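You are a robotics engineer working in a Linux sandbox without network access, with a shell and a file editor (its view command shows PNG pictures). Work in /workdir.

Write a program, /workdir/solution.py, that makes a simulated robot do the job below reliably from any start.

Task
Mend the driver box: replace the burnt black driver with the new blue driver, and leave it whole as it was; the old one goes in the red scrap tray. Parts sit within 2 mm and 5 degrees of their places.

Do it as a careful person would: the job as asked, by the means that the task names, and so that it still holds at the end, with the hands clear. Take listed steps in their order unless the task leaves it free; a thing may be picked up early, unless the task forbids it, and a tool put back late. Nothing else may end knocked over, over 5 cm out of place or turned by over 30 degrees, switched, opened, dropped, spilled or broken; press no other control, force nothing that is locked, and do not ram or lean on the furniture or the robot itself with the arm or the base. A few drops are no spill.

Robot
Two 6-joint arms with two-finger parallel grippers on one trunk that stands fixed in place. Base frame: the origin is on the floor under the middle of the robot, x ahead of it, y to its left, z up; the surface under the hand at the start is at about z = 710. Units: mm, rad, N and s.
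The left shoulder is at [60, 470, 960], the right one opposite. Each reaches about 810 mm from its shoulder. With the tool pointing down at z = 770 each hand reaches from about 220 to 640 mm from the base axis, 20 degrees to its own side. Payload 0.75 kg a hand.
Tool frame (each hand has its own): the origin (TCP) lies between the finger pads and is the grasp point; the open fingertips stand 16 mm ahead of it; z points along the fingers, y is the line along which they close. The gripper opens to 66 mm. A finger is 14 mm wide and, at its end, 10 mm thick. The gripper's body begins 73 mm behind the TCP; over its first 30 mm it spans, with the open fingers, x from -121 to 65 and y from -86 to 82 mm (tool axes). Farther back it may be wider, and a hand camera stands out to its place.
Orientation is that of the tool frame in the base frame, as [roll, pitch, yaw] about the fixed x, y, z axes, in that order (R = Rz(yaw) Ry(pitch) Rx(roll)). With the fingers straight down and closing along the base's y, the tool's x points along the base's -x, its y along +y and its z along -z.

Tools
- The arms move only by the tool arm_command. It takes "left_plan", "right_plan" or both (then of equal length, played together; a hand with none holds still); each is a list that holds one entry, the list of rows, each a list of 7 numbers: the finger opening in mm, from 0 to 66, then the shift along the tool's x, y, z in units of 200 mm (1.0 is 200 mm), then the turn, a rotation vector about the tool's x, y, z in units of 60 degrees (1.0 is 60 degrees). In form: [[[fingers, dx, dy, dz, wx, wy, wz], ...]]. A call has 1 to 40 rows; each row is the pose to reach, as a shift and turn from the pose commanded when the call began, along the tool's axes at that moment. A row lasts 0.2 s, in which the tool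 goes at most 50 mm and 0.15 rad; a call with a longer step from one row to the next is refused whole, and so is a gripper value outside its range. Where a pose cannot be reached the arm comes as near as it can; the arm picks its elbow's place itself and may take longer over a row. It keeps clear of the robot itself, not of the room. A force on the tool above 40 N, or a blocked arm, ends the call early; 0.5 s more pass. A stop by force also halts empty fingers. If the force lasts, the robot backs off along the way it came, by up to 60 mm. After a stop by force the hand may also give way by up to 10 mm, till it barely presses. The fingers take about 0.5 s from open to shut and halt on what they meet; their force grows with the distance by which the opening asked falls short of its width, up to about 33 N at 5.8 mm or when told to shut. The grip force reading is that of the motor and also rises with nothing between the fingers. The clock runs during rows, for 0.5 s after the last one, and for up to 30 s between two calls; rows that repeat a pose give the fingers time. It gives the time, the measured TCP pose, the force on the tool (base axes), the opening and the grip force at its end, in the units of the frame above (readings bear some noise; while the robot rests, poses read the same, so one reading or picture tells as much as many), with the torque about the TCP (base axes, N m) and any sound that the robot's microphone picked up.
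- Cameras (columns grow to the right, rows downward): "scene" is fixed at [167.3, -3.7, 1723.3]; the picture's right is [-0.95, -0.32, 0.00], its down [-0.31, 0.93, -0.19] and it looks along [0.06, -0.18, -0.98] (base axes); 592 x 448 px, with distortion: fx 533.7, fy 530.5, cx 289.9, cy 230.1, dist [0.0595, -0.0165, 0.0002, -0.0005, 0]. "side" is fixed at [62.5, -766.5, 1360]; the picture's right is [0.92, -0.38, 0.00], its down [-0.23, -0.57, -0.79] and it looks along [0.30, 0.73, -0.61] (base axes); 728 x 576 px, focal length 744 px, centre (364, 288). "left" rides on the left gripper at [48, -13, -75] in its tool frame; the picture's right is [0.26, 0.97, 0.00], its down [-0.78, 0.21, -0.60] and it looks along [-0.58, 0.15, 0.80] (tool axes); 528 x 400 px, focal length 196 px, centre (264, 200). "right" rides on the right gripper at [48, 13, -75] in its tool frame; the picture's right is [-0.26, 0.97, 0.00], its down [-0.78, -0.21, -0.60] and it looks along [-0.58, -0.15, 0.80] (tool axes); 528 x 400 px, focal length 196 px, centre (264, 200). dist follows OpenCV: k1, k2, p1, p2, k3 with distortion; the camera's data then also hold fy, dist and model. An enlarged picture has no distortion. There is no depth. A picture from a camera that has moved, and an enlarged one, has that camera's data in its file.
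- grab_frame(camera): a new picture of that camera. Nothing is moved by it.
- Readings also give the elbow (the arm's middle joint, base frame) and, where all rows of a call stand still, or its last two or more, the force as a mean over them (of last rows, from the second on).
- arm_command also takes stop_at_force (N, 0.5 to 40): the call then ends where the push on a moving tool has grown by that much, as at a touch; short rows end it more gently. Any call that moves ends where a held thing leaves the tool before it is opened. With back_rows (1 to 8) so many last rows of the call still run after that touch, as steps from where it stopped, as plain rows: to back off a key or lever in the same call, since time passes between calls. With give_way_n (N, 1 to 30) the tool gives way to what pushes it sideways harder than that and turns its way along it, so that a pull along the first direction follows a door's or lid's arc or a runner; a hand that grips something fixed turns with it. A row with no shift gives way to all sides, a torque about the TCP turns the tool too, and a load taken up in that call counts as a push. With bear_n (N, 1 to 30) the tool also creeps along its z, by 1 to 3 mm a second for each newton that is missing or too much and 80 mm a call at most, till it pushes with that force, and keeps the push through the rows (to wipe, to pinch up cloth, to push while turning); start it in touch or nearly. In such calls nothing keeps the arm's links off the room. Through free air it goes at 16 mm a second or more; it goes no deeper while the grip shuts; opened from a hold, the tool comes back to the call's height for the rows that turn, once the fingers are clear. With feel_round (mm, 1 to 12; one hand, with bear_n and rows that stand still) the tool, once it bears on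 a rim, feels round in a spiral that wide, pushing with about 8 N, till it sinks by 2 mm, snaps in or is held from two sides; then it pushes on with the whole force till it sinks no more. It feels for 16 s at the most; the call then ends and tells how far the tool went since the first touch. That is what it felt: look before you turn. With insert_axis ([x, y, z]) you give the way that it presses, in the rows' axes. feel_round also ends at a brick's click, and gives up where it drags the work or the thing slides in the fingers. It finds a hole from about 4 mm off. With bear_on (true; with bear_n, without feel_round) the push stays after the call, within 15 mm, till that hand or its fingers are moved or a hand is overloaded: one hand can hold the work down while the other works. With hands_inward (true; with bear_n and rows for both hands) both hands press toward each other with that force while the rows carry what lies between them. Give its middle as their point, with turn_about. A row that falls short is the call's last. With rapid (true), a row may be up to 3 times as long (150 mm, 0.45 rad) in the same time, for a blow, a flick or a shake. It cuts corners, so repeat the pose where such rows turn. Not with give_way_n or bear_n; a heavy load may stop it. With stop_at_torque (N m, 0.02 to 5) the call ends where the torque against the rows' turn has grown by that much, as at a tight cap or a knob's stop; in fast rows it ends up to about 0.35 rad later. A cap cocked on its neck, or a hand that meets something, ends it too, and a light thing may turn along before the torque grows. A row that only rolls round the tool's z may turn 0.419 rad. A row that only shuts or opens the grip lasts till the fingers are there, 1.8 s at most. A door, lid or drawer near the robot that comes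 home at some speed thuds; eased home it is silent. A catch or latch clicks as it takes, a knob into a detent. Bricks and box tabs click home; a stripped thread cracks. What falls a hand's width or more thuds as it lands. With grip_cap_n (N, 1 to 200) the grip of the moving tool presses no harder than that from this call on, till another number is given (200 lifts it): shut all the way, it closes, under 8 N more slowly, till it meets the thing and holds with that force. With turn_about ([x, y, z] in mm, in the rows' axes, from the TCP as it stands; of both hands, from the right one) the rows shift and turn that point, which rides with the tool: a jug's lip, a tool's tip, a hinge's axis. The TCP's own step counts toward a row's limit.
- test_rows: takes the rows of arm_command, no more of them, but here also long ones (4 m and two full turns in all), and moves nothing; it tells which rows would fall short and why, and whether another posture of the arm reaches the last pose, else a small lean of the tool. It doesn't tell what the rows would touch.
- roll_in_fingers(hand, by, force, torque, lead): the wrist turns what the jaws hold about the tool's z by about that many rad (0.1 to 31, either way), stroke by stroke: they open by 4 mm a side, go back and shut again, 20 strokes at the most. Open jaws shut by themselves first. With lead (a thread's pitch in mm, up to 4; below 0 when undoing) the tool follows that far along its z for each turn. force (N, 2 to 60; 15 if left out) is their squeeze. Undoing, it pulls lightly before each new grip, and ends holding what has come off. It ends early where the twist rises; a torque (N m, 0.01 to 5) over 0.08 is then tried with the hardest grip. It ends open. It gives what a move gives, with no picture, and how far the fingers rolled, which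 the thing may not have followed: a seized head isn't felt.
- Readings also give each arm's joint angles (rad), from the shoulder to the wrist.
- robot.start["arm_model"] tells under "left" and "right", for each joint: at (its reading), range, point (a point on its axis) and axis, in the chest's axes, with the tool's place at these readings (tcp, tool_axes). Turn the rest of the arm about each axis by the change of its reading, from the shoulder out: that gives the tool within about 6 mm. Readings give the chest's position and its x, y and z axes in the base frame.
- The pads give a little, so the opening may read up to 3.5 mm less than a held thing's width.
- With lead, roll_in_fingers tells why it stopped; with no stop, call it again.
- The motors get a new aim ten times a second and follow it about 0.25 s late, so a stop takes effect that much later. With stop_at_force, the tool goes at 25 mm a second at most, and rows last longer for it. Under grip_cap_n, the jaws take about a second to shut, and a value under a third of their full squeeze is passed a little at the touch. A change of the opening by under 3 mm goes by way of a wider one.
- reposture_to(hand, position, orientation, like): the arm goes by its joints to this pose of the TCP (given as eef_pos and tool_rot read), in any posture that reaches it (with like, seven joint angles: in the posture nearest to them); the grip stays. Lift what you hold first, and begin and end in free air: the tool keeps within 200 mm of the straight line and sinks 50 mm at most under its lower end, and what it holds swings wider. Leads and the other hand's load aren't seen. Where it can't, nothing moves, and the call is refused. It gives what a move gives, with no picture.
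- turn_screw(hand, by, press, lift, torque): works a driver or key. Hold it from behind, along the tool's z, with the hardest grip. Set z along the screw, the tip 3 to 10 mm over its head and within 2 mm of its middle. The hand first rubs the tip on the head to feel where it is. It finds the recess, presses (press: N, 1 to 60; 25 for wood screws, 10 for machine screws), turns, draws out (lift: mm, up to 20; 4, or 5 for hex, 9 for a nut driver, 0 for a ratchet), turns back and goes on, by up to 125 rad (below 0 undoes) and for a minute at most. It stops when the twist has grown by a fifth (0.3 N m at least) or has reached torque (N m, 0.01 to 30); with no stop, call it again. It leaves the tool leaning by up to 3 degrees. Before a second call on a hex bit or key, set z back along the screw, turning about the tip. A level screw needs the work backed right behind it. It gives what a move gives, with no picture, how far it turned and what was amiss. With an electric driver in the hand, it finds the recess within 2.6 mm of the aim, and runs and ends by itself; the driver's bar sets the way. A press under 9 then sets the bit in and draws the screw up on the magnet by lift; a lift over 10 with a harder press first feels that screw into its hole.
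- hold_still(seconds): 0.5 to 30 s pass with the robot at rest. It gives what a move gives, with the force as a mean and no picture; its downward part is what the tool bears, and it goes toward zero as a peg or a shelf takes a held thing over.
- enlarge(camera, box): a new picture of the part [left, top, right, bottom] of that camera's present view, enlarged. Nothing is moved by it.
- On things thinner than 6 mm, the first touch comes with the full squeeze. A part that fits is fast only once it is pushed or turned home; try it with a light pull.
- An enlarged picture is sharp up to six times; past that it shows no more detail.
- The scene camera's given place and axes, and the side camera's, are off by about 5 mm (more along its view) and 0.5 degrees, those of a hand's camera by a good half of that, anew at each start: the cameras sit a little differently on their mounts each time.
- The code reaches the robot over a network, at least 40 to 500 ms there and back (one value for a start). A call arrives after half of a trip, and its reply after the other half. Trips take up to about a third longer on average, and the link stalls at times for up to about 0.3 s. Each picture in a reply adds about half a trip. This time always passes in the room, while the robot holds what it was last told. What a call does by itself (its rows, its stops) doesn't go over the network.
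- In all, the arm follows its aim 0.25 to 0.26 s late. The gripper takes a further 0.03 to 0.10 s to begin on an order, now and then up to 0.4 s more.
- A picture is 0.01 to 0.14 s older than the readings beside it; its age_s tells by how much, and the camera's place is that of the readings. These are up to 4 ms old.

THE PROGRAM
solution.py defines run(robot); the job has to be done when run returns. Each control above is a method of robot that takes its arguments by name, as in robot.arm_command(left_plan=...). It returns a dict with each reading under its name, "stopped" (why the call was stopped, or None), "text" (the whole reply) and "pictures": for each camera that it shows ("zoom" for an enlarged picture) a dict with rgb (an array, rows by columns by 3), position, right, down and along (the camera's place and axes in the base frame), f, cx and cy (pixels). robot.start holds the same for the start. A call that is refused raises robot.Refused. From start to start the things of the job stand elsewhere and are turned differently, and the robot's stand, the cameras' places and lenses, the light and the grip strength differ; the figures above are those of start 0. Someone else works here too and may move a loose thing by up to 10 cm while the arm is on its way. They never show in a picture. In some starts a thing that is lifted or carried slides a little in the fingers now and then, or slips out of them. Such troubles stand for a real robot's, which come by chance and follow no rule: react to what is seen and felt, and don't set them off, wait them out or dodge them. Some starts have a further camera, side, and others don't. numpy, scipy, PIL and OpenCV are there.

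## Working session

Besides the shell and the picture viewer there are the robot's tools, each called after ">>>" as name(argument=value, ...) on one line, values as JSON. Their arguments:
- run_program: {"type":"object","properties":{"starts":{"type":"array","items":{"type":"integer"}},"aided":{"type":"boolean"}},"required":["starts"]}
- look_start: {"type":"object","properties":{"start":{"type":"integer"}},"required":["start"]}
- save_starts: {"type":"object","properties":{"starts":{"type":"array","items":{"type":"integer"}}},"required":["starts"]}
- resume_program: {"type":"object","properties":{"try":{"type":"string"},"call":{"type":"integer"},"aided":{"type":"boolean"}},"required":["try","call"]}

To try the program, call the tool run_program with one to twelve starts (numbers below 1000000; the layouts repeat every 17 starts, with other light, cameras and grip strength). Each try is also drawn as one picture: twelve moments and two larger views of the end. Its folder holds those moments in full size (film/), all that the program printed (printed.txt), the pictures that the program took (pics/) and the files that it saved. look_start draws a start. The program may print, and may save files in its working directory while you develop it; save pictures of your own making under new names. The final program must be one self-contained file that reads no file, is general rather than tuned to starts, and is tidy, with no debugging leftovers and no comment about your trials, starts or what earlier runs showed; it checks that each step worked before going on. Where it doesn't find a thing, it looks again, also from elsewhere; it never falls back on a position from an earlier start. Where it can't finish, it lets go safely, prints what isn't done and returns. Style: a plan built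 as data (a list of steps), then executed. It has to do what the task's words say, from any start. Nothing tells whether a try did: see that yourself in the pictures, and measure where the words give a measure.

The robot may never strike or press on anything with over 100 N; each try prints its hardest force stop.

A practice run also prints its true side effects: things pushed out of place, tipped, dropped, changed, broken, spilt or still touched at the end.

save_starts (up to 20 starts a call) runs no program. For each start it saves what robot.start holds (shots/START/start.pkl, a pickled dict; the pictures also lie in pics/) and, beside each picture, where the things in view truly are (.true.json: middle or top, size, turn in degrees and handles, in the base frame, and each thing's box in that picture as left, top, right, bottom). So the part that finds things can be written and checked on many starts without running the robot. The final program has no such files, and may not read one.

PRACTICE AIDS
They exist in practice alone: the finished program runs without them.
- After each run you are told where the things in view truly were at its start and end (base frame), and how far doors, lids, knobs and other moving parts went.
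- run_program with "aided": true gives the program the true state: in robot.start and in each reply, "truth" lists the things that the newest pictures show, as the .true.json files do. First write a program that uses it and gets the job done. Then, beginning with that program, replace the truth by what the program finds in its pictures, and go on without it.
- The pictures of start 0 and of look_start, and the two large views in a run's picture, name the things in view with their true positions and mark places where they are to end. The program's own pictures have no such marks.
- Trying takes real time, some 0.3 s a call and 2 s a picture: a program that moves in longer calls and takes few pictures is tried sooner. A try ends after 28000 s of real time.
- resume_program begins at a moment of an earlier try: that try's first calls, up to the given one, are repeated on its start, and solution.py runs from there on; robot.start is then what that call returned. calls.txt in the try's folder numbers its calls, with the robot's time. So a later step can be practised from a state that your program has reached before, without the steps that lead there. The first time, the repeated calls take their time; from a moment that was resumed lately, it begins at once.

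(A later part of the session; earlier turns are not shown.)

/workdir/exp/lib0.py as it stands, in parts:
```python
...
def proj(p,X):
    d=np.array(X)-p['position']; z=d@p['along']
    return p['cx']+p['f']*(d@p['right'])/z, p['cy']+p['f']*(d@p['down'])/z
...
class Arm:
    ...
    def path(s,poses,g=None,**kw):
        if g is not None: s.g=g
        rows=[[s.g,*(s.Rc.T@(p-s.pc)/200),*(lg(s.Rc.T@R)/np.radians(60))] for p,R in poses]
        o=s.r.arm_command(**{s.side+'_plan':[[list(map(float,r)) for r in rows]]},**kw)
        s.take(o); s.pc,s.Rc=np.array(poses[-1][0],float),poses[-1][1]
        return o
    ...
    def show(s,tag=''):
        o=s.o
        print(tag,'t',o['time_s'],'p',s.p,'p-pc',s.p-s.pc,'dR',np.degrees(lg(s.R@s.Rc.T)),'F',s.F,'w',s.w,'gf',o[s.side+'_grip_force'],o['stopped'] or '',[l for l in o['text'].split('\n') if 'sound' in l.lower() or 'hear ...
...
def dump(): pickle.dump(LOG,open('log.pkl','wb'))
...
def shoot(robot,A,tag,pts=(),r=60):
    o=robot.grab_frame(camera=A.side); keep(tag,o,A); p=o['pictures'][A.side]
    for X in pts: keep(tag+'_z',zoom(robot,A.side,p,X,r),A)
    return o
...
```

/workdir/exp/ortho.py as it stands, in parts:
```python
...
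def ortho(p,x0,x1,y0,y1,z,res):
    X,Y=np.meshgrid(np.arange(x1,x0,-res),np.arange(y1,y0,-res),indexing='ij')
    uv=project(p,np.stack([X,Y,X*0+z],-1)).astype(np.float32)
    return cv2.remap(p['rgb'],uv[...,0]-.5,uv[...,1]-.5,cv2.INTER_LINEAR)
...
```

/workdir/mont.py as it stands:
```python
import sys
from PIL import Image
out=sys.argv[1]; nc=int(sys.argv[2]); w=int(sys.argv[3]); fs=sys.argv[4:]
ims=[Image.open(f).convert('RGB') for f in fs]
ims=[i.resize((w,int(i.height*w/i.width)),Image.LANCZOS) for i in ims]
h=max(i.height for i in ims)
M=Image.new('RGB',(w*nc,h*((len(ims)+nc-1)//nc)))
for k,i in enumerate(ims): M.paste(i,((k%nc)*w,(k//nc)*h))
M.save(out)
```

```bash
cd /workdir; grep -v "^\[(" runs/006_start7/printed.txt | head -24 | cut -c1-420; ls runs/006_start7/pics | grep png | tr '\n' ' '; python3 mont.py /tmp/m.png 4 480 runs/006_start7/pics/*right.png
```

```text
set t 37.7 p [ 459.7 -386.9  739. ] p-pc [-0.3  3.1 19. ] dR [ 0.52  0.09 -0.07] F [-0.1  0.   1.3] w 47.5 gf 32.7 stopped in row 8 (right hand): the force on the tool changed by as much as was asked; the commanded pose now lies on the row's line, as far along as the tool got 
time_s: 37.7
left_eef_pos: [330.0, 330.3, 997.3]
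left_tool_rot: [3.136, -0.016, 3.14]
left_ft_force: [1.0, 1.0, -0.8]
left_wrist_torque: [-0.03, 0.04, 0.01]
left_grip_width: 66.1
left_grip_force: 0.1
left_joint angles: [0.475, -0.147, 0.0, 1.948, 0.003, 1.356, 0.473]
left_elbow: [72.0, 465.5, 1262.7
open t 38.6 p [ 459.4 -386.9  739.1] p-pc [-0.6  3.1 19.1] dR [ 0.52  0.21 -0.07] F [ 2.3 -0.2 -0.4] w 66.0 gf 0.1  
up t 40.0 p [ 456.  -389.5  850.1] p-pc [-3.4 -2.6 -9. ] dR [ 0.29  1.58 -0.07] F [-0.2 -0.1 -2.7] w 66.0 gf 0.1  
view t 43.5 p [402.3 -86.7 892.9] p-pc [ 0.3 -4.7  4.9] dR [-0.03 -0.29  0.49] F [-4.6 -4.9 -0.5] w 66.0 gf 0.0  
view t 45.0 p [403.7 -83.7 847.6] p-pc [ 1.7 -1.7  9.6] dR [ 0.21 -0.4   0.03] F [1.1 0.9 1.8] w 66.0 gf 0.0  
view t 46.7 p [374.2 -38.9 826.8] p-pc [  2.2  -6.9 -11.2] dR [-1.39  1.09 -0.17] F [ 3.7  5.6 -1.8] w 66.0 gf 0.0  
view t 49.2 p [ 400.3 -103.8  838.1] p-pc [-1.7 -1.8  0.1] dR [-0.43 -0.02 -0.22] F [-3.4 -3.4 -0.9] w 66.0 gf 0.0  
view t 51.7 p [402.9 -86.7 842.4] p-pc [ 0.9 -4.7  4.4] dR [-0.   -0.32 -0.58] F [-5.1 -6.3  0. ] w 66.0 gf 0.1  
view t 56.7 p [402.2 -85.8 842.4] p-pc [ 0.2 -3.8  4.4] dR [ 0.04 -0.09  0.31] F [-4.1 -5.3 -0.5] w 66.0 gf 0.0  
view t 59.2 p [402.6 -84.5 820.1] p-pc [ 0.6 -2.5  7.1] dR [-0.21 -0.29 -0.09] F [-2.3 -2.1  2. ] w 30.1 gf 0.1  
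pre t 62.3 p [401.6 -81.9 802.3] p-pc [ 3.2 -2.6  7.8] dR [ 0.09 -0.4  -0.02] F [0.8 0.6 0.6] w 30.1 gf 0.1  
down t 65.1 p [401.  -81.6 779.8] p-pc [ 2.6 -2.3 13.3] dR [-0.09 -0.34 -0.21] F [0.2 0.1 3.5] w 29.9 gf 0.1 stopped in row 6 (right hand): the force on the tool changed by as much as was asked; the commanded pose now lies on the row's line, as far along as the tool got 
grip t 66.7 p [399.5 -77.3 781.5] p-pc [ 1.1  2.  15. ] dR [ 0.44 -0.4   0.09] F [4.7 8.3 1. ] w 11.8 gf 32.8  
pull t 68.0 p [399.5 -77.4 781.6] p-pc [ 1.1  1.9 11.1] dR [ 0.44 -0.4   0.09] F [ 7.2 10.9 -1. ] w 11.8 gf 32.8  
pull t 68.9 p [399.4 -77.5 781.7] p-pc [1.  1.8 7.2] dR [ 0.44 -0.4   0.09] F [ 8.2 11.3 -5.3] w 11.8 gf 33.2  
037_zoom.png 039_right.png 044_right.png 047_right.png 048_zoom.png 050_right.png 051_zoom.png 053_right.png 054_zoom.png 057_right.png 058_zoom.png 060_right.png 061_zoom.png 064_right.png 065_zoom.png 067_right.png 068_zoom.png 073_right.png 074_zoom.png 076_right.png 077_zoom.png 079_right.png 080_zoom.png 095_right.png 096_zoom.png 097_side.png 098_zoom.png 
```

View /tmp/m.png

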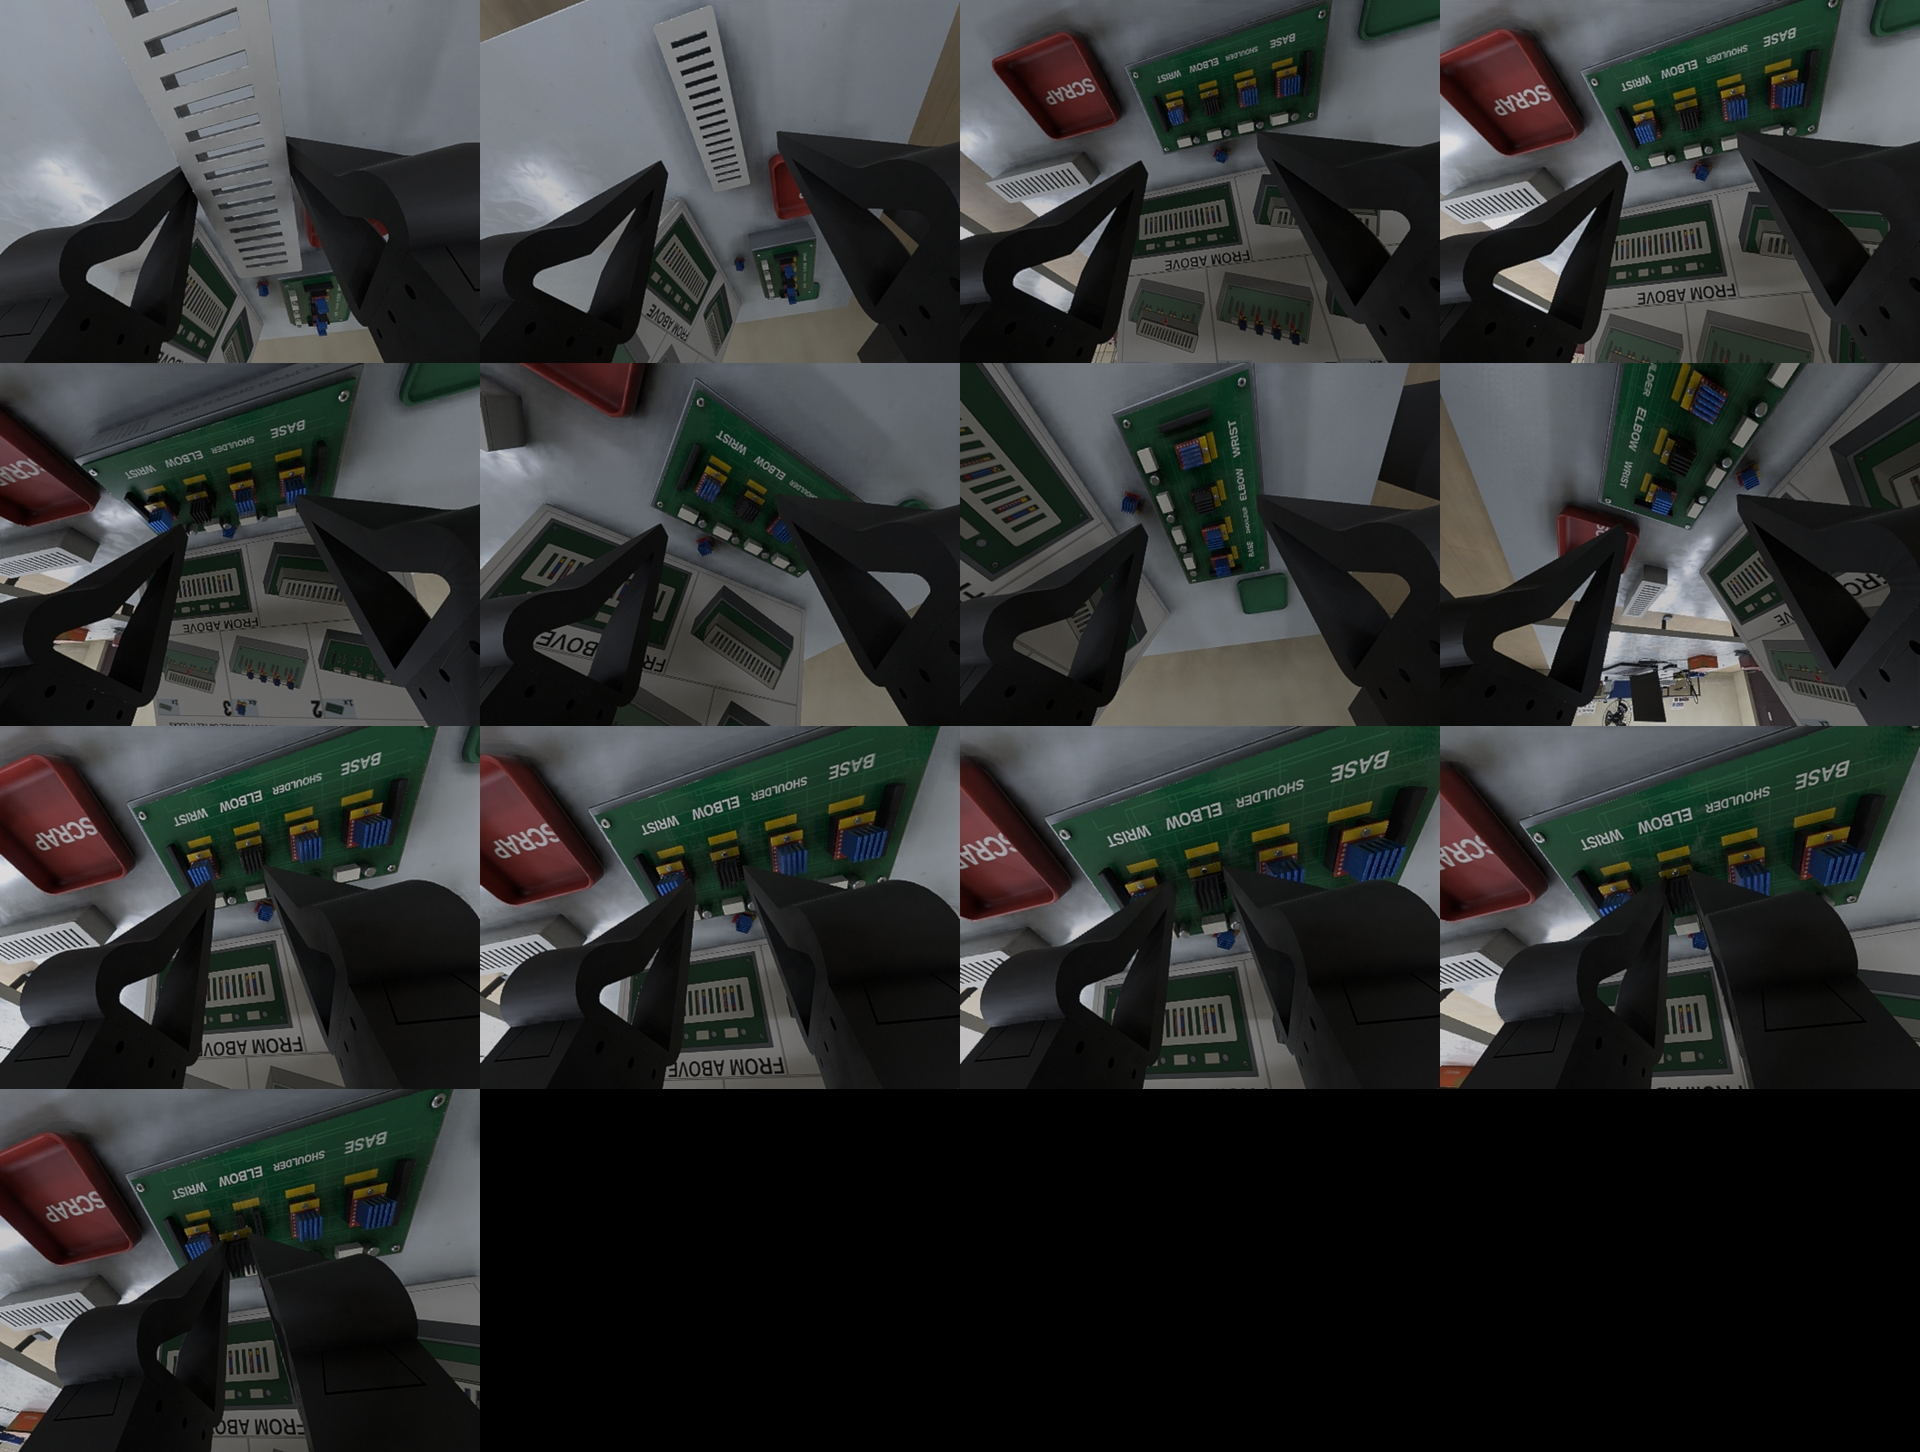

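```bash
cd /workdir; python3 - <<'E'
import cv2,numpy as np
ims=[]
for n in ('096','098','054','051'):
    im=cv2.imread(f'runs/006_start7/pics/{n}_zoom.png'); im=cv2.resize(im,(900,690),interpolation=cv2.INTER_CUBIC)
    ims.append((255*(im/255.)**0.6).astype(np.uint8))
cv2.imwrite('/tmp/m.png',np.vstack([np.hstack(ims[:2]),np.hstack(ims[2:])]))
E
```

```text
(no output)
```

View /tmp/m.png

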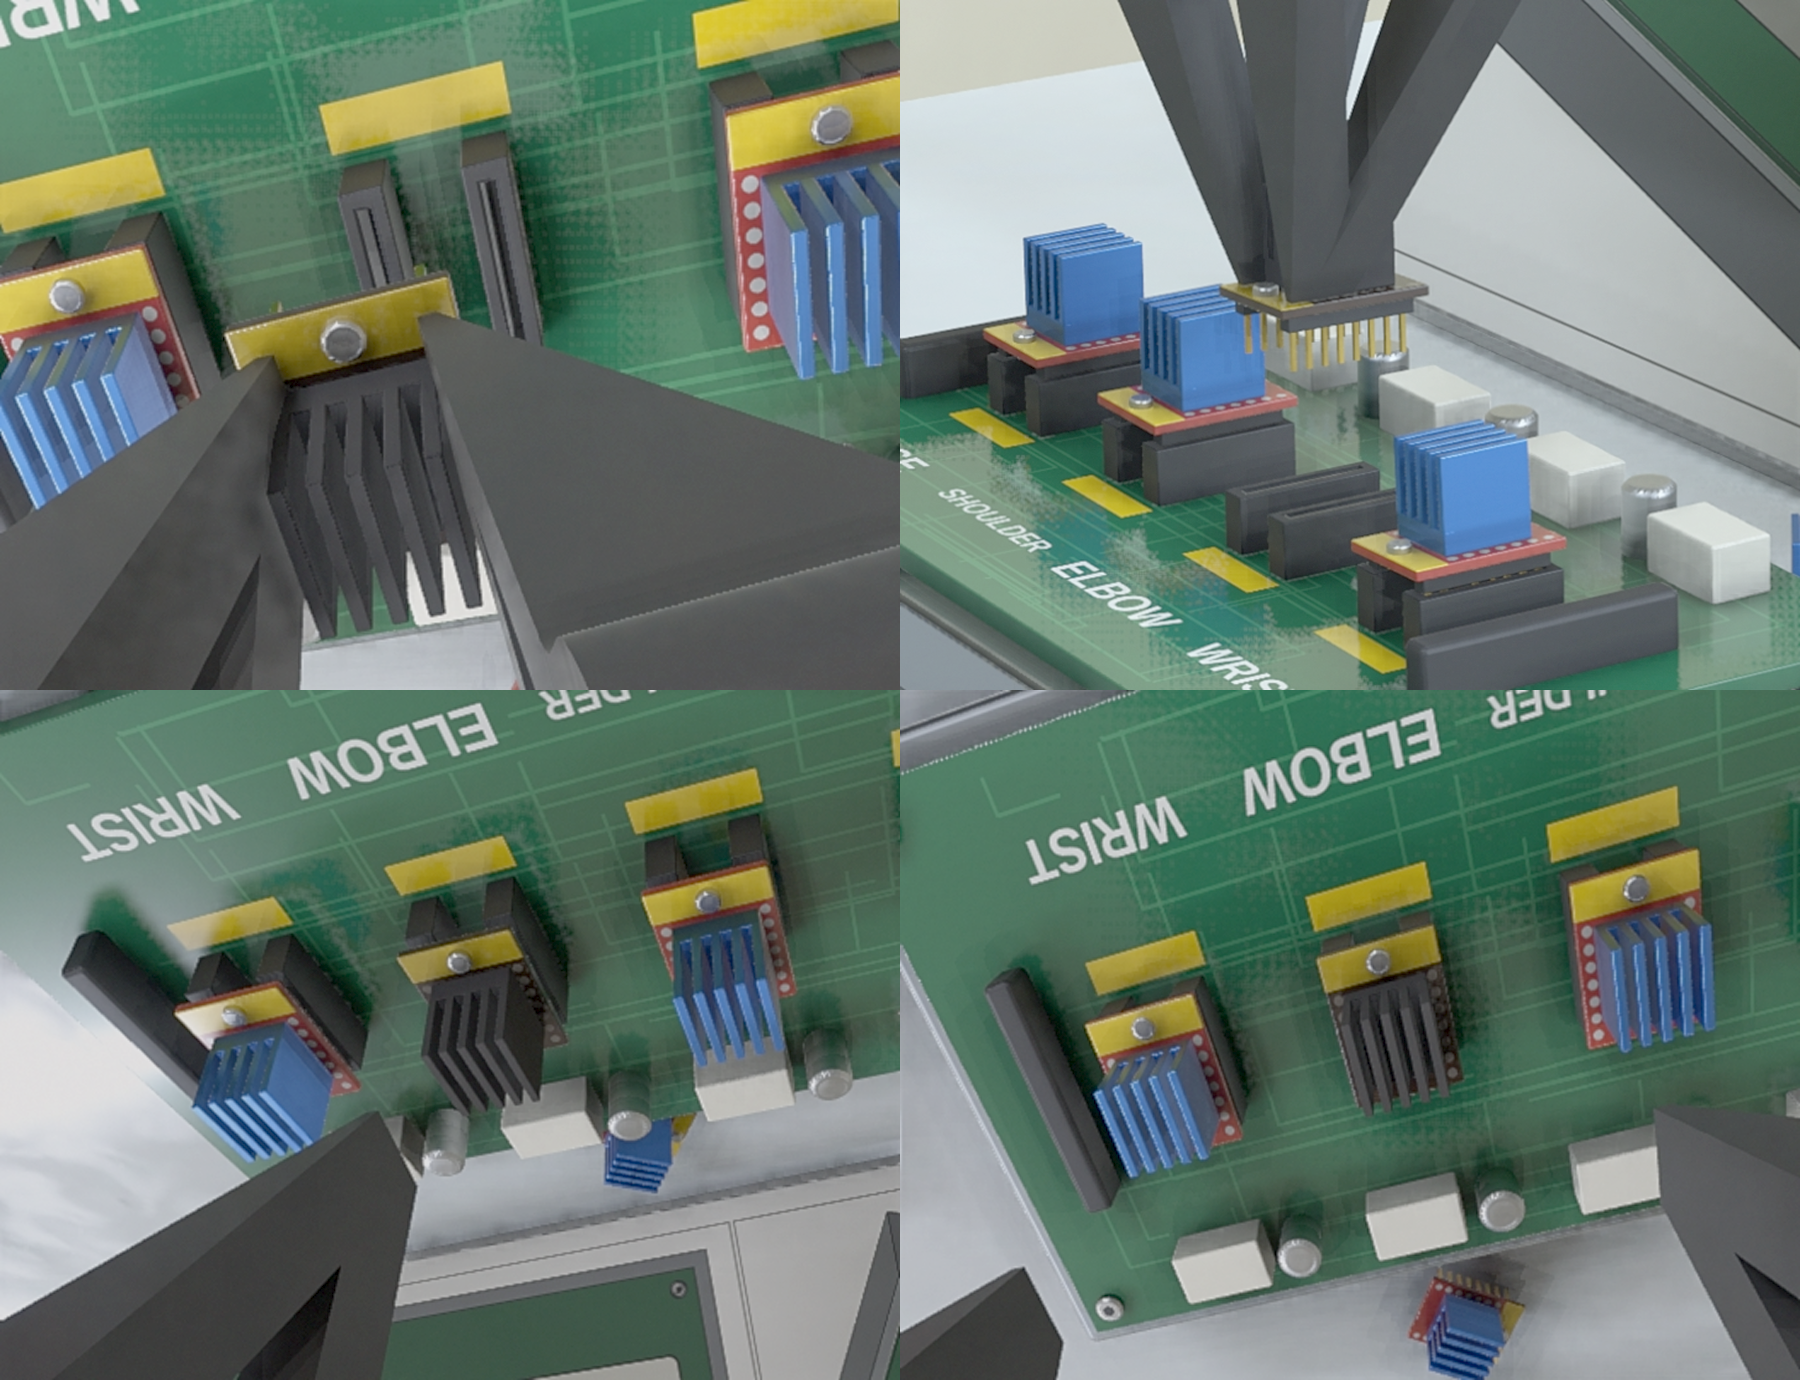

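```bash
cd /workdir
python3 - <<'E'
import sys; sys.path.insert(0,'exp')
from ortho import *
L=pickle.load(open('runs/005_start7/log.pkl','rb'))
ps=[l['o']['pictures']['zoom'] for l in L if l['tag']=='scene']
ims=[]
for p,z,c in ((ps[1],752,(402,-63)),(ps[0],787,(405,-60))):
    res=0.14
    im=ortho(p,c[0]-65,c[0]+65,c[1]-125,c[1]+125,z,res).copy()
    im=(255*(im/255.)**.7).astype(np.uint8)
    for x in range(-60,61,10):
        v=int((65-x)/res); cv2.line(im,(0,v),(im.shape[1],v),(255,0,255),1); cv2.putText(im,str(x),(2,v),0,.5,(0,0,0),1)
    for y in range(-120,121,10):
        u=int((125-y)/res); cv2.line(im,(u,0),(u,im.shape[0]),(255,0,255),1); cv2.putText(im,str(y),(u,15),0,.5,(0,0,0),1)
    ims.append(im)
cv2.imwrite('/tmp/m.png',np.vstack([ims[0],ims[1][200:720]])[...,::-1])
E
```

```text
(no output)
```

View /tmp/m.png

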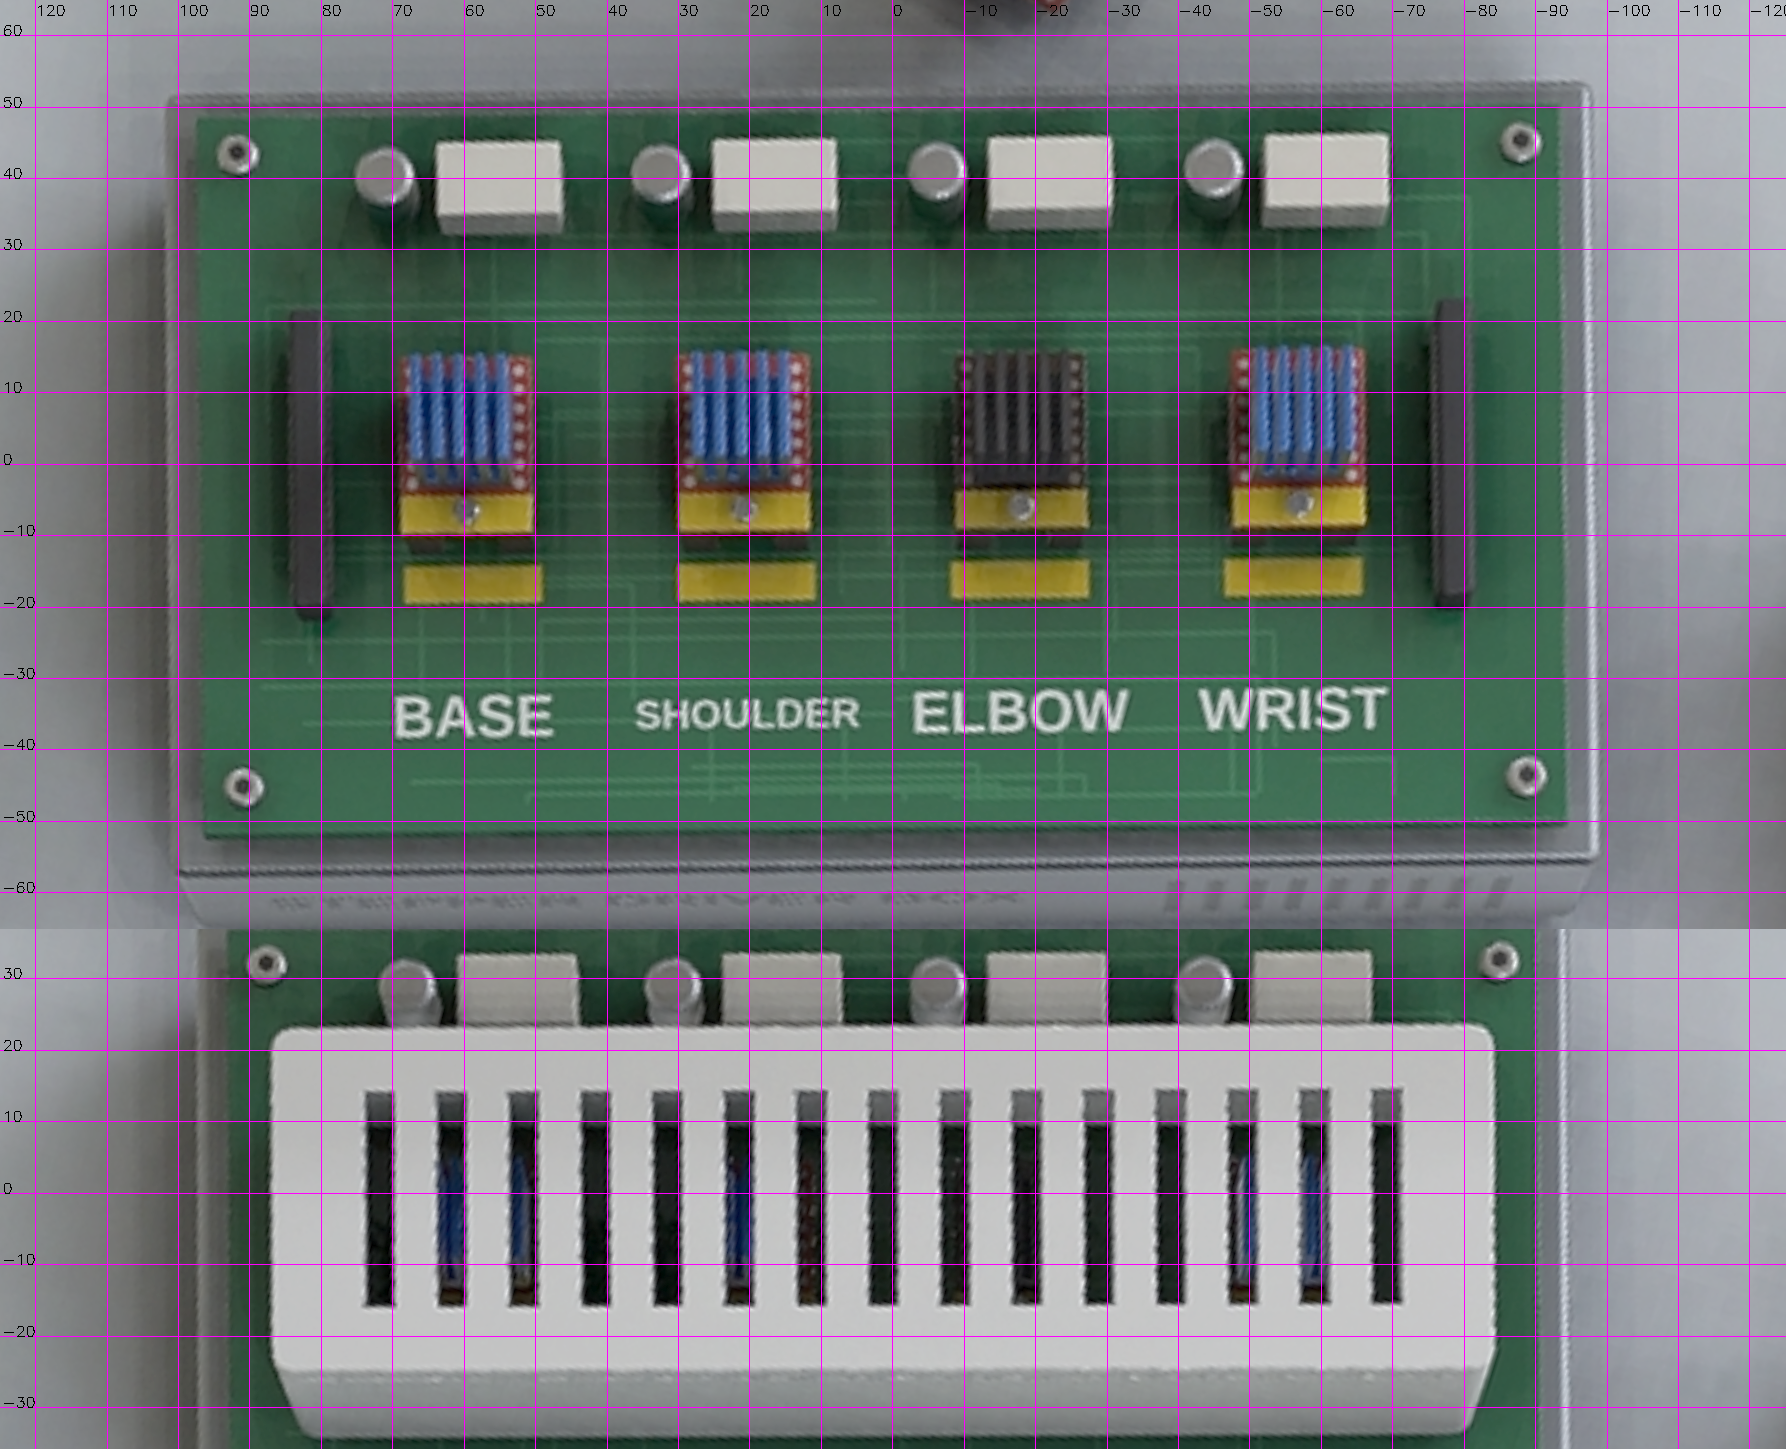

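```bash
mkdir -p /workdir/src; cd /workdir/src; cat > a_geometry.py <<'E'
from collections import namedtuple
from itertools import product

import cv2
import numpy as np
from scipy.spatial import ConvexHull
from scipy.spatial.transform import Rotation

# ---------------------------------------------------------------- poses (4 x 4 matrices, mm)


def turn(vector):
    return Rotation.from_rotvec(vector).as_matrix()


def turn_vector(matrix):
    return Rotation.from_matrix(matrix[:3, :3]).as_rotvec()


def pose(position=(0, 0, 0), rotation=None):
    T = np.eye(4)
    T[:3, 3] = position
    if rotation is not None:
        T[:3, :3] = rotation
    return T


def flat_pose(x, y, z, yaw=0.0):
    return pose((x, y, z), turn((0, 0, yaw)))


def inverse(T):
    return pose(-T[:3, :3].T @ T[:3, 3], T[:3, :3].T)


def apply(T, points):
    return np.asarray(points, float) @ T[:3, :3].T + T[:3, 3]


def shifted(T, shift):
    return pose(shift) @ T


def raised(T, height):
    return shifted(T, (0, 0, height))


def nudged(T, twist, about=None):
    """T shifted by twist[:3] and turned by twist[3:] (base axes) about a point, by default its origin."""
    about = T[:3, 3] if about is None else about
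    R = turn(twist[3:])
    return pose(about + twist[:3] - R @ about, R) @ T


def twist_between(A, B, point=(0, 0, 0)):
    """The shift of a point of A's frame, and the turn, that take A to B (base axes)."""
    return np.r_[apply(B, point) - apply(A, point), turn_vector(B[:3, :3] @ A[:3, :3].T)]


def blend(A, B, share):
    return nudged(A, share * twist_between(A, B))


def yaw_of(T):
    return np.arctan2(T[1, 0], T[0, 0])


def length(vector):
    return float(np.linalg.norm(vector))


E
cat > b_vision.py <<'E'
# ---------------------------------------------------------------- pictures and the fitting of shapes

NOTHING, YELLOW, BLUE, RED, GREEN, WHITE, DARK, METAL, HOLE, SCREEN = range(10)


def ramp(value, low, high):
    return np.clip((value - low) / (high - low), 0.0, 1.0)


def colour_shares(rgb):
    """How yellow, blue, red and green each pixel is (0 to 1), indexed by material in the last axis."""
    r, g, b = np.moveaxis(rgb, -1, 0)
    top = np.maximum(np.maximum(r, g), b) + 12.0
    shares = np.zeros(rgb.shape[:-1] + (GREEN + 1,), np.float32)
    shares[..., YELLOW] = ramp((np.minimum(r, g) - b) / top, 0.12, 0.45) * ramp((r - g) / top, -0.25, -0.08)
    shares[..., BLUE] = ramp((b - r) / top, 0.15, 0.40) * ramp((b - g) / top, 0.02, 0.15)
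    shares[..., RED] = ramp((r - g) / top, 0.20, 0.42) * ramp((g - b) / top, 0.35, 0.18)
    shares[..., GREEN] = ramp((g - r) / top, 0.06, 0.25) * ramp((g - b) / top, 0.0, 0.10)
    return shares


class View:
    """A picture with its camera."""

    def __init__(self, picture):
        self.rgb = picture["rgb"].astype(np.float32)
        self.size = np.array(self.rgb.shape[1::-1], float)
        self.eye = np.array(picture["position"], float)
        left, _, right = np.linalg.svd(np.array([picture[k] for k in ("right", "down", "along")], float))
        self.axes = left @ right
        self.focal = np.array([picture["f"], picture.get("fy", picture["f"])], float)
        self.centre = np.array([picture["cx"], picture["cy"]], float)
        self.radial = np.array(picture.get("dist", np.zeros(5)), float)[[0, 1, 4]]
        self.blurred = {}

    def stretch(self, xy):
        r2 = (xy ** 2).sum(-1, keepdims=True)
        return 1 + r2 * (self.radial[0] + r2 * (self.radial[1] + r2 * self.radial[2]))

    def project(self, points):
        local = (np.asarray(points, float) - self.eye) @ self.axes.T
        depth = np.maximum(local[..., 2], 1e-3)
        xy = np.clip(local[..., :2] / depth[..., None], -8, 8)
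        return xy * self.stretch(np.clip(xy, -0.9, 0.9)) * self.focal + self.centre, depth

    def rays(self, pixels):
        """Directions whose multiples by a depth lead from the eye to what the pixels show."""
        xy = seen = (np.asarray(pixels, float) - self.centre) / self.focal
        for _ in range(4 if self.radial.any() else 0):
            xy = seen / self.stretch(xy)
        return xy @ self.axes[:2] + self.axes[2]

    def on_level(self, pixels, z):
        rays = self.rays(pixels)
        return self.eye + rays * ((z - self.eye[2]) / rays[..., 2:])

    def inside(self, pixels, margin=0.0):
        return np.all((pixels >= margin) & (pixels <= self.size - margin), -1)

    def sample(self, pixels, blur=0.0):
        blur = round(2 * blur) / 2
        if blur not in self.blurred:
            self.blurred[blur] = cv2.GaussianBlur(self.rgb, (0, 0), blur) if blur else self.rgb
        return sample_image(self.blurred[blur], pixels)


def sample_image(image, pixels):
    grid = (pixels.reshape(-1, 2) - 0.5).astype(np.float32)
    padded = np.zeros((-(-len(grid) // 512) * 512, 2), np.float32)
    padded[:len(grid)] = grid
    values = cv2.remap(image, padded.reshape(-1, 512, 2), None, cv2.INTER_LINEAR, borderMode=cv2.BORDER_REPLICATE)
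    return values.reshape(len(padded), -1)[:len(grid)].reshape(pixels.shape[:-1] + image.shape[2:])


class Shape:
    """Blocks (x0, x1, y0, y1, z0, z1, material, traced) and convex hulls (corners, material, traced edges).

    Points along the traced edges are looked for in pictures; the rest only hides what lies behind it.
    """

    def __init__(self, blocks=(), hulls=(), spacing=1.0):
        self.blocks = list(blocks)
        table = np.array([b[:7] for b in self.blocks], float).reshape(-1, 7)
        self.low, self.high = table[:, 0:6:2], table[:, 1:6:2]
        self.materials = table[:, 6].astype(int)
        self.hulls = [(np.unique(ConvexHull(c).equations.round(6), axis=0), m) for c, m, _ in hulls]
        lines = [line for b in self.blocks if b[7] for line in block_edges(b)]
        lines += [(c[i], c[j]) for c, _, edges in hulls for i, j in edges]
        corners = np.vstack([self.low, self.high] + [c for c, _, _ in hulls])
        self.corners = np.array(list(product(*zip(corners.min(0), corners.max(0)))))
        self.middle = self.corners.mean(0)
        self.lines = np.array(lines, float).reshape(-1, 2, 3)
        spans = self.lines[:, 1] - self.lines[:, 0]
        counts = np.maximum(1, np.round(np.linalg.norm(spans, axis=1) / spacing)).astype(int)
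        self.line_of = np.repeat(np.arange(len(counts)), counts)
        self.place_on_line = np.arange(counts.sum()) - np.repeat(np.cumsum(counts) - counts, counts)
        self.share = (self.place_on_line + 0.5) / counts[self.line_of]
        self.points = self.lines[self.line_of, 0] + self.share[:, None] * spans[self.line_of]
        self.steps = (spans / counts[:, None])[self.line_of]

    def cast(self, T, eye, rays):
        """Depth, material and face number of the first surface along each ray."""
        start = apply(inverse(T), eye).astype(np.float32)
        rays = (rays @ T[:3, :3]).astype(np.float32)
        rays[np.abs(rays) < 1e-7] = 1e-7
        each = np.arange(len(rays))
        depth = np.full(len(rays), np.inf)
        material, face = np.zeros(len(rays), int), np.zeros(len(rays), int)
        if self.blocks:
            entries, leave = [], np.inf
            for k in range(3):
                a = (self.low[:, k] - start[k]).astype(np.float32) / rays[:, k, None]
                b = (self.high[:, k] - start[k]).astype(np.float32) / rays[:, k, None]
                entries.append(np.minimum(a, b))
                leave = np.minimum(leave, np.maximum(a, b))
            enter = np.maximum(np.maximum(entries[0], entries[1]), entries[2])
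            enter[(enter > leave) | (enter < 0)] = np.inf
            first = enter.argmin(1)
            depth = enter[each, first].astype(float)
            hit = np.isfinite(depth)
            material = self.materials[first] * hit
            face = (1 + np.argmax([e[each, first] for e in entries], 0)) * hit
        for planes, stuff in self.hulls:
            slope = rays @ planes[:, :3].T
            crossing = -(planes[:, :3] @ start + planes[:, 3]) / np.where(np.abs(slope) < 1e-9, 1e-9, slope)
            entering = np.where(slope < 0, crossing, -np.inf)
            enter = entering.max(1)
            hit = (enter <= np.where(slope >= 0, crossing, np.inf).min(1)) & (enter > 0) & (enter < depth)
            depth[hit], material[hit], face[hit] = enter[hit], stuff, 4 + entering.argmax(1)[hit]
        return depth, material, face


def block_edges(block):
    spans = [block[0:2], block[2:4], block[4:6]]
    if spans[2][1] - spans[2][0] < 0.2:
        spans[2] = spans[2][1:]
    for axis in range(3):
        if len(spans[axis]) == 2:
            for rest in product(*(spans[k] for k in range(3) if k != axis)):
                yield [rest[:axis] + (end,) + rest[axis:] for end in spans[axis]]


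def cast_all(bodies, eye, rays):
    depth, material, face = bodies[0][0].cast(bodies[0][1], eye, rays)
    for shape, T in bodies[1:]:
        d, m, f = shape.cast(T, eye, rays)
        nearer = d < depth
        depth[nearer], material[nearer], face[nearer] = d[nearer], m[nearer], f[nearer]
    return depth, material, face


Edges = namedtuple("Edges", "view index normals behind ahead")
Match = namedtuple("Match", "view index normals pixels weights expected")
Fit = namedtuple("Fit", "pose share count spread")


def visible_edges(shape, T, view, others):
    """The shape's edge points that the view shows clearly, with the materials on their two sides."""
    points = apply(T, shape.points)
    pixels, depth = view.project(points)
    along = view.project(points + 0.1 * shape.steps @ T[:3, :3].T)[0] - pixels
    pitch = 10 * np.linalg.norm(along, axis=1) + 1e-6
    every = np.ceil(4.0 / pitch).astype(int)
    index = np.flatnonzero(view.inside(pixels, 4) & (depth > 15) & (shape.place_on_line % every == every // 2))
    pixels, depth = pixels[index], depth[index]
    normals = along[index, ::-1] * (-10, 10) / pitch[index, None]
    probes = pixels + np.array([-1.8, -0.3, 0.3, 1.8])[:, None, None] * normals
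    hits = cast_all([(shape, T)] + list(others), view.eye, view.rays(probes.reshape(-1, 2)))
    far, material, face = (h.reshape(4, -1) for h in hits)
    far = np.minimum(far, 1e5)
    label = material * 64 + face
    slack = 0.4 + 2.5 * depth / view.focal[0]
    clear = (label[0] == label[1]) & (label[2] == label[3]) & (label[1] != label[2])
    clear &= np.abs(np.minimum(far[1], far[2]) - depth) < slack
    clear &= (material[1] != SCREEN) & (material[2] != SCREEN)
    clear &= (material[1] != material[2]) | np.isin(material[1], (BLUE, WHITE))
    clear &= np.isin(material[1:3], (NOTHING, METAL)).sum(0) < 2
    return Edges(view, index[clear], normals[clear], material[1][clear], material[2][clear])


BRIGHTNESS = np.array([0, 1, 0, 0, 0, 2, -2, 0, -1, 0])


def edge_scores(profiles, behind, ahead):
    """How well each place along a colour profile passes from the one material to the other."""
    shares = colour_shares(profiles)
    light = np.log(profiles.mean(-1) + 12.0)
    rise = light[:, 4:] - light[:, :-4]
    total, terms = np.zeros(rise.shape), np.zeros(len(rise))
    for material, sign in ((behind, -1), (ahead, 1)):
        tinted = (material >= YELLOW) & (material <= GREEN) & (behind != ahead)
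        own = shares[np.arange(len(shares)), :, np.where(tinted, material, 0)]
        total += sign * (own[:, 4:] - own[:, :-4])
        terms += tinted
    order = np.sign(BRIGHTNESS[ahead] - BRIGHTNESS[behind])
    total += np.tanh(2.5 * order[:, None] * rise)
    terms += order != 0
    plain = terms == 0
    total[plain] = 0.6 * np.tanh(3.0 * np.abs(rise[plain]))
    return total / np.maximum(terms, 1)[:, None]


def match_edges(shape, T, edges, reach):
    """Look for each edge point across its edge, up to reach (mm) away."""
    view = edges.view
    pixels, depth = view.project(apply(T, shape.points[edges.index]))
    radius = np.maximum(2.5, reach * view.focal[0] / depth)
    step = float(np.clip(np.median(radius) / 10, 0.8, 4.0))
    half = int(min(24, np.ceil(radius.max() / step))) + 2
    offsets = step * np.arange(-half, half + 1)
    line = pixels[:, None] + offsets[:, None] * edges.normals[:, None]
    aside = step * edges.normals[:, None, ::-1] * (1.3, -1.3)
    blur = 0.5 * step if step > 1 else 0.0
    profiles = sum(view.sample(line + k * aside, blur) for k in (-1, 0, 1)) / 3
    slope = np.linalg.norm(profiles[:, 2:] - profiles[:, :-2], axis=-1)
    peak = (slope[:, 1:-1] >= slope[:, :-2]) & (slope[:, 1:-1] > slope[:, 2:]) & (slope[:, 1:-1] > 3)
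    distance = np.abs(offsets[2:-2]) / radius[:, None]
    score = edge_scores(profiles, edges.behind, edges.ahead)
    rated = score * peak * (distance <= 1) * (1 - 0.5 * distance ** 2) * view.inside(line[:, 2:-2], 2)
    each, best = np.arange(len(rated)), rated.argmax(1)
    a, b, c = (slope[each, best + k] for k in range(3))
    found = offsets[best + 2] + step * np.clip(0.5 * (c - a) / np.maximum(2 * b - a - c, 1e-6), -0.5, 0.5)
    good = rated[each, best] > 0.12
    pixels = pixels + found[:, None] * edges.normals
    weights = np.minimum(1.0, 1.5 * score[each, best]) / step ** 2
    return Match(view, edges.index[good], edges.normals[good], pixels[good], weights[good], len(good))


def edge_errors(points, match):
    pixels, depth = match.view.project(points)
    return ((pixels - match.pixels) * match.normals).sum(1), depth


def fit_shape(shape, T, views, reaches, leeway, others=(), prior=None):
    """Move a shape till its edges lie on the pictures' edges.

    reaches: the search distances (mm) of the rounds. leeway: how far (mm, rad; base axes) the pose is
    expected to lie from the prior one. others: (shape, pose) pairs that may hide it or lie behind it.
    """
    prior = T if prior is None else prior
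    stiffness = np.diag(1.0 / np.asarray(leeway, float) ** 2)
    probe = np.array([0.05] * 3 + [5e-4] * 3)
    normal, agreeing, expected = stiffness, 0, 0
    for reach in reaches:
        edges = [e for e in (visible_edges(shape, T, v, others) for v in views) if len(e.index)]
        matches = [match_edges(shape, T, e, reach) for e in edges]
        expected = sum(m.expected for m in matches)
        for scale in (0.6, 0.4, 0.3, 0.25, 0.2):
            about = apply(T, shape.middle)
            moved = [nudged(T, twist, about) for twist in np.diag(probe)]
            normal, pull, agreeing = stiffness.copy(), stiffness @ twist_between(T, prior, shape.middle), 0
            for m in matches:
                local = shape.points[m.index]
                error, depth = edge_errors(apply(T, local), m)
                slopes = np.stack([edge_errors(apply(M, local), m)[0] - error for M in moved], 1) / probe
                per_mm = m.view.focal[0] / depth
                width = np.maximum(0.6, scale * reach * per_mm)
                weights = m.weights / (1 + (error / width) ** 2) ** 2 / (1 + (0.15 * per_mm) ** 2)
                normal += slopes.T @ (slopes * weights[:, None])
                pull -= slopes.T @ (weights * error)
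                agreeing += int((np.abs(error) < np.maximum(0.9, 0.25 * per_mm)).sum())
            T = nudged(T, np.linalg.solve(normal, pull), about)
    return Fit(T, agreeing / max(expected, 1), agreeing, np.sqrt(np.diag(np.linalg.inv(normal))))


E
cd ..; cat > exp/pm.py <<'E'
# parametric models for calibration
P0=dict(pz0=8.4,pz1=10.,yx=-7.,sx0=-6.,sx1=8.,sy=6.5,sb=13.,ft=1.3,top=25.,hx=10.2,hw=1.27,hz=5.9,py=6.35,pw=.35,pcx=12.,pcy=9.,pp=2.54,
 seat=3.,kx=11.7,kw=2.1,kz=8.5,mx0=-18.,mx1=-13.,my=9.5,cx0=34.,cx1=44.,cy0=-11.5,cy1=5.5,cz=9.,lx=20.8,ly0=76.5,ly1=81.5,lz=8.,bx=50.,by=95.,bt=1.6,slx=10.2,slw=.8,
 hsx=15.,hsw=2.,hox=24.,hoy=85.,hoz=35.)
def driver_blocks(P,burnt=False,at=(0,0,0)):
    g=lambda k:P[k]
    sink,board=(DARK,DARK) if burnt else (BLUE,RED)
    B=[(-g('pcx'),g('pcx'),-g('pcy'),g('pcy'),g('pz0'),g('pz1'),board,True),
       (-g('pcx'),g('yx'),-g('pcy'),g('pcy'),g('pz1'),g('pz1')+.05,YELLOW,True),
       (-11.,-7.4,-1.8,1.8,g('pz1'),g('pz1')+1.3,SCREEN,False),
       (g('sx0'),g('sx1'),-g('sy'),g('sy'),g('pz1'),g('sb'),sink,True)]
    for i in range(5):
        y=-g('sy')+i*(2*g('sy')-g('ft'))/4
        B.append((g('sx0'),g('sx1'),y,y+g('ft'),g('sb'),g('top'),sink,True))
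    for s in (-1,1):
        y=s*g('py')
        B.append((-g('hx'),g('hx'),y-g('hw'),y+g('hw'),g('hz'),g('pz0'),DARK,True))
        if not any(at):
          for i in range(8):
            x=(i-3.5)*g('pp'); B.append((x-g('pw'),x+g('pw'),y-g('pw'),y+g('pw'),0,g('hz'),YELLOW,True))
    return [(b[0]+at[0],b[1]+at[0],b[2]+at[1],b[3]+at[1],b[4]+at[2],b[5]+at[2])+b[6:] for b in B]
def box_blocks(P,slots=('b','k','b','b')):
    g=lambda k:P[k]
    B=[(-55,55,-100,100,-42,-g('bt'),METAL,False),(-g('bx'),g('bx'),-g('by'),g('by'),-g('bt'),0,GREEN,True)]
    for s in (-1,1):
        B.append((-g('lx'),g('lx'),*sorted((s*g('ly0'),s*g('ly1'))),0,g('lz'),DARK,True))
    for y,k in zip((-57,-19,19,57),slots):
        B.append((g('mx0'),g('mx1'),y-g('my'),y+g('my'),0,.05,YELLOW,True))
        B.append((g('cx0'),g('cx1'),y+g('cy0'),y+g('cy1'),0,g('cz'),WHITE,True))
        B.append((34,43,y+8,y+17,0,11.3,SCREEN,False))
        for s in (-1,1):
            c=y+s*g('py'); B.append((-g('kx'),g('kx'),c-g('kw'),c+g('kw'),0,g('kz'),DARK,True))
        if k: B+=driver_blocks(P,k=='k',(0,y,g('seat')))
    return B
def hood_blocks(P):
    g=lambda k:P[k]
    return [(-g('hox'),g('hox'),-g('hoy'),g('hoy'),0,g('hoz'),WHITE,True)]+[(-g('hsx'),g('hsx'),y-g('hsw'),y+g('hsw'),g('hoz'),g('hoz')+.03,HOLE,True) for y in range(-70,71,10)]
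def draw(view,bodies,which=0,scale=2,reach=1.0,gamma=.65):
    im=cv2.resize((255*(np.clip(view.rgb,0,255)/255)**gamma).astype(np.uint8),None,fx=scale,fy=scale,interpolation=cv2.INTER_CUBIC)
    for k,(shape,T) in enumerate(bodies):
        if which is not None and k!=which: continue
        e=visible_edges(shape,T,view,[b for j,b in enumerate(bodies) if j!=k])
        if not len(e.index): continue
        m=match_edges(shape,T,e,reach); err,dep=edge_errors(apply(T,shape.points[m.index]),m)
        good=set(m.index[np.abs(err)<np.maximum(.9,.25*view.focal[0]/dep)])
        for i,u in zip(e.index,view.project(apply(T,shape.points[e.index]))[0]):
            cv2.circle(im,tuple(np.round((u*scale-.5)*8).astype(int)),9,(0,255,255) if i in good else (255,0,255),-1,cv2.LINE_AA,3)
    return im
def save(ims,nc,path='/tmp/m.png',w=None):
    if w: ims=[cv2.resize(i,(w,int(i.shape[0]*w/i.shape[1])),interpolation=cv2.INTER_AREA) for i in ims]
    H=max(i.shape[0] for i in ims); W=max(i.shape[1] for i in ims)
    M=np.zeros((H*((len(ims)+nc-1)//nc),W*nc,3),np.uint8)
    for k,i in enumerate(ims): M[k//nc*H:k//nc*H+i.shape[0],k%nc*W:k%nc*W+i.shape[1]]=i
    cv2.imwrite(path,M[...,::-1])
E
cat > exp/t1.py <<'E'
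import pickle,time
for f in ('src/a_geometry.py','src/b_vision.py','exp/pm.py'): exec(open(f).read())
np.set_printoptions(precision=2,suppress=True,linewidth=200)
L=pickle.load(open('runs/006_start7/log.pkl','rb'))
box=Shape(box_blocks(P0))
ims=[];out=[]
for i,l in enumerate(L):
    if l['tag'].startswith('view') and not l['tag'].endswith('_z') or l['tag']=='pre':
        vs=[View(l['o']['pictures']['right']),View(L[i+1]['o']['pictures']['zoom'])]
        T0=flat_pose(402,-63,752); t=time.time()
        f=fit_shape(box,T0,vs[:1],(10,6,3),[10]*3+[.1]*3)
        f=fit_shape(box,f.pose,vs,(2,1,.6),[10]*3+[.1]*3)
        d=twist_between(T0,f.pose); print(l['tag'],d[:3],np.degrees(d[3:]),round(f.share,2),f.count,f.spread[:3],round(time.time()-t,2))
        out.append((vs,f.pose))
        if l['tag'] in('view1','view2'): ims+=[draw(v,[(box,f.pose)]) for v in vs]
save(ims,2,w=950); pickle.dump([([v.__dict__ for v in vs],T) for vs,T in out],open('/tmp/v1.pkl','wb'))
E
python3 exp/t1.py
```

```text
view0 [0.29 8.67 0.55] [1.78 0.43 0.51] 0.65 783 [0.03 0.03 0.11] 0.52
view1 [ 0.5   5.34 -0.68] [3.35 0.5  0.72] 0.51 697 [0.04 0.03 0.1 ] 0.35
view2 [-1.81  6.27 -0.46] [1.39 0.89 0.56] 0.71 895 [0.07 0.04 0.07] 0.31
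view3 [0.36 8.28 1.01] [2.08 0.22 0.56] 0.5 676 [0.04 0.03 0.08] 0.38
view4 [-0.62  3.39  0.16] [ 1.77 -0.1   0.45] 0.5 663 [0.02 0.06 0.08] 0.28
view5 [-1.79  5.89 -0.36] [1.69 0.58 0.51] 0.69 807 [0.03 0.04 0.1 ] 0.32
view6 [0.46 4.54 0.06] [4.21 0.59 0.98] 0.51 934 [0.03 0.02 0.05] 0.48
pre [0.51 5.74 0.77] [1.69 0.32 0.3 ] 0.68 1236 [0.03 0.01 0.03] 0.42
```

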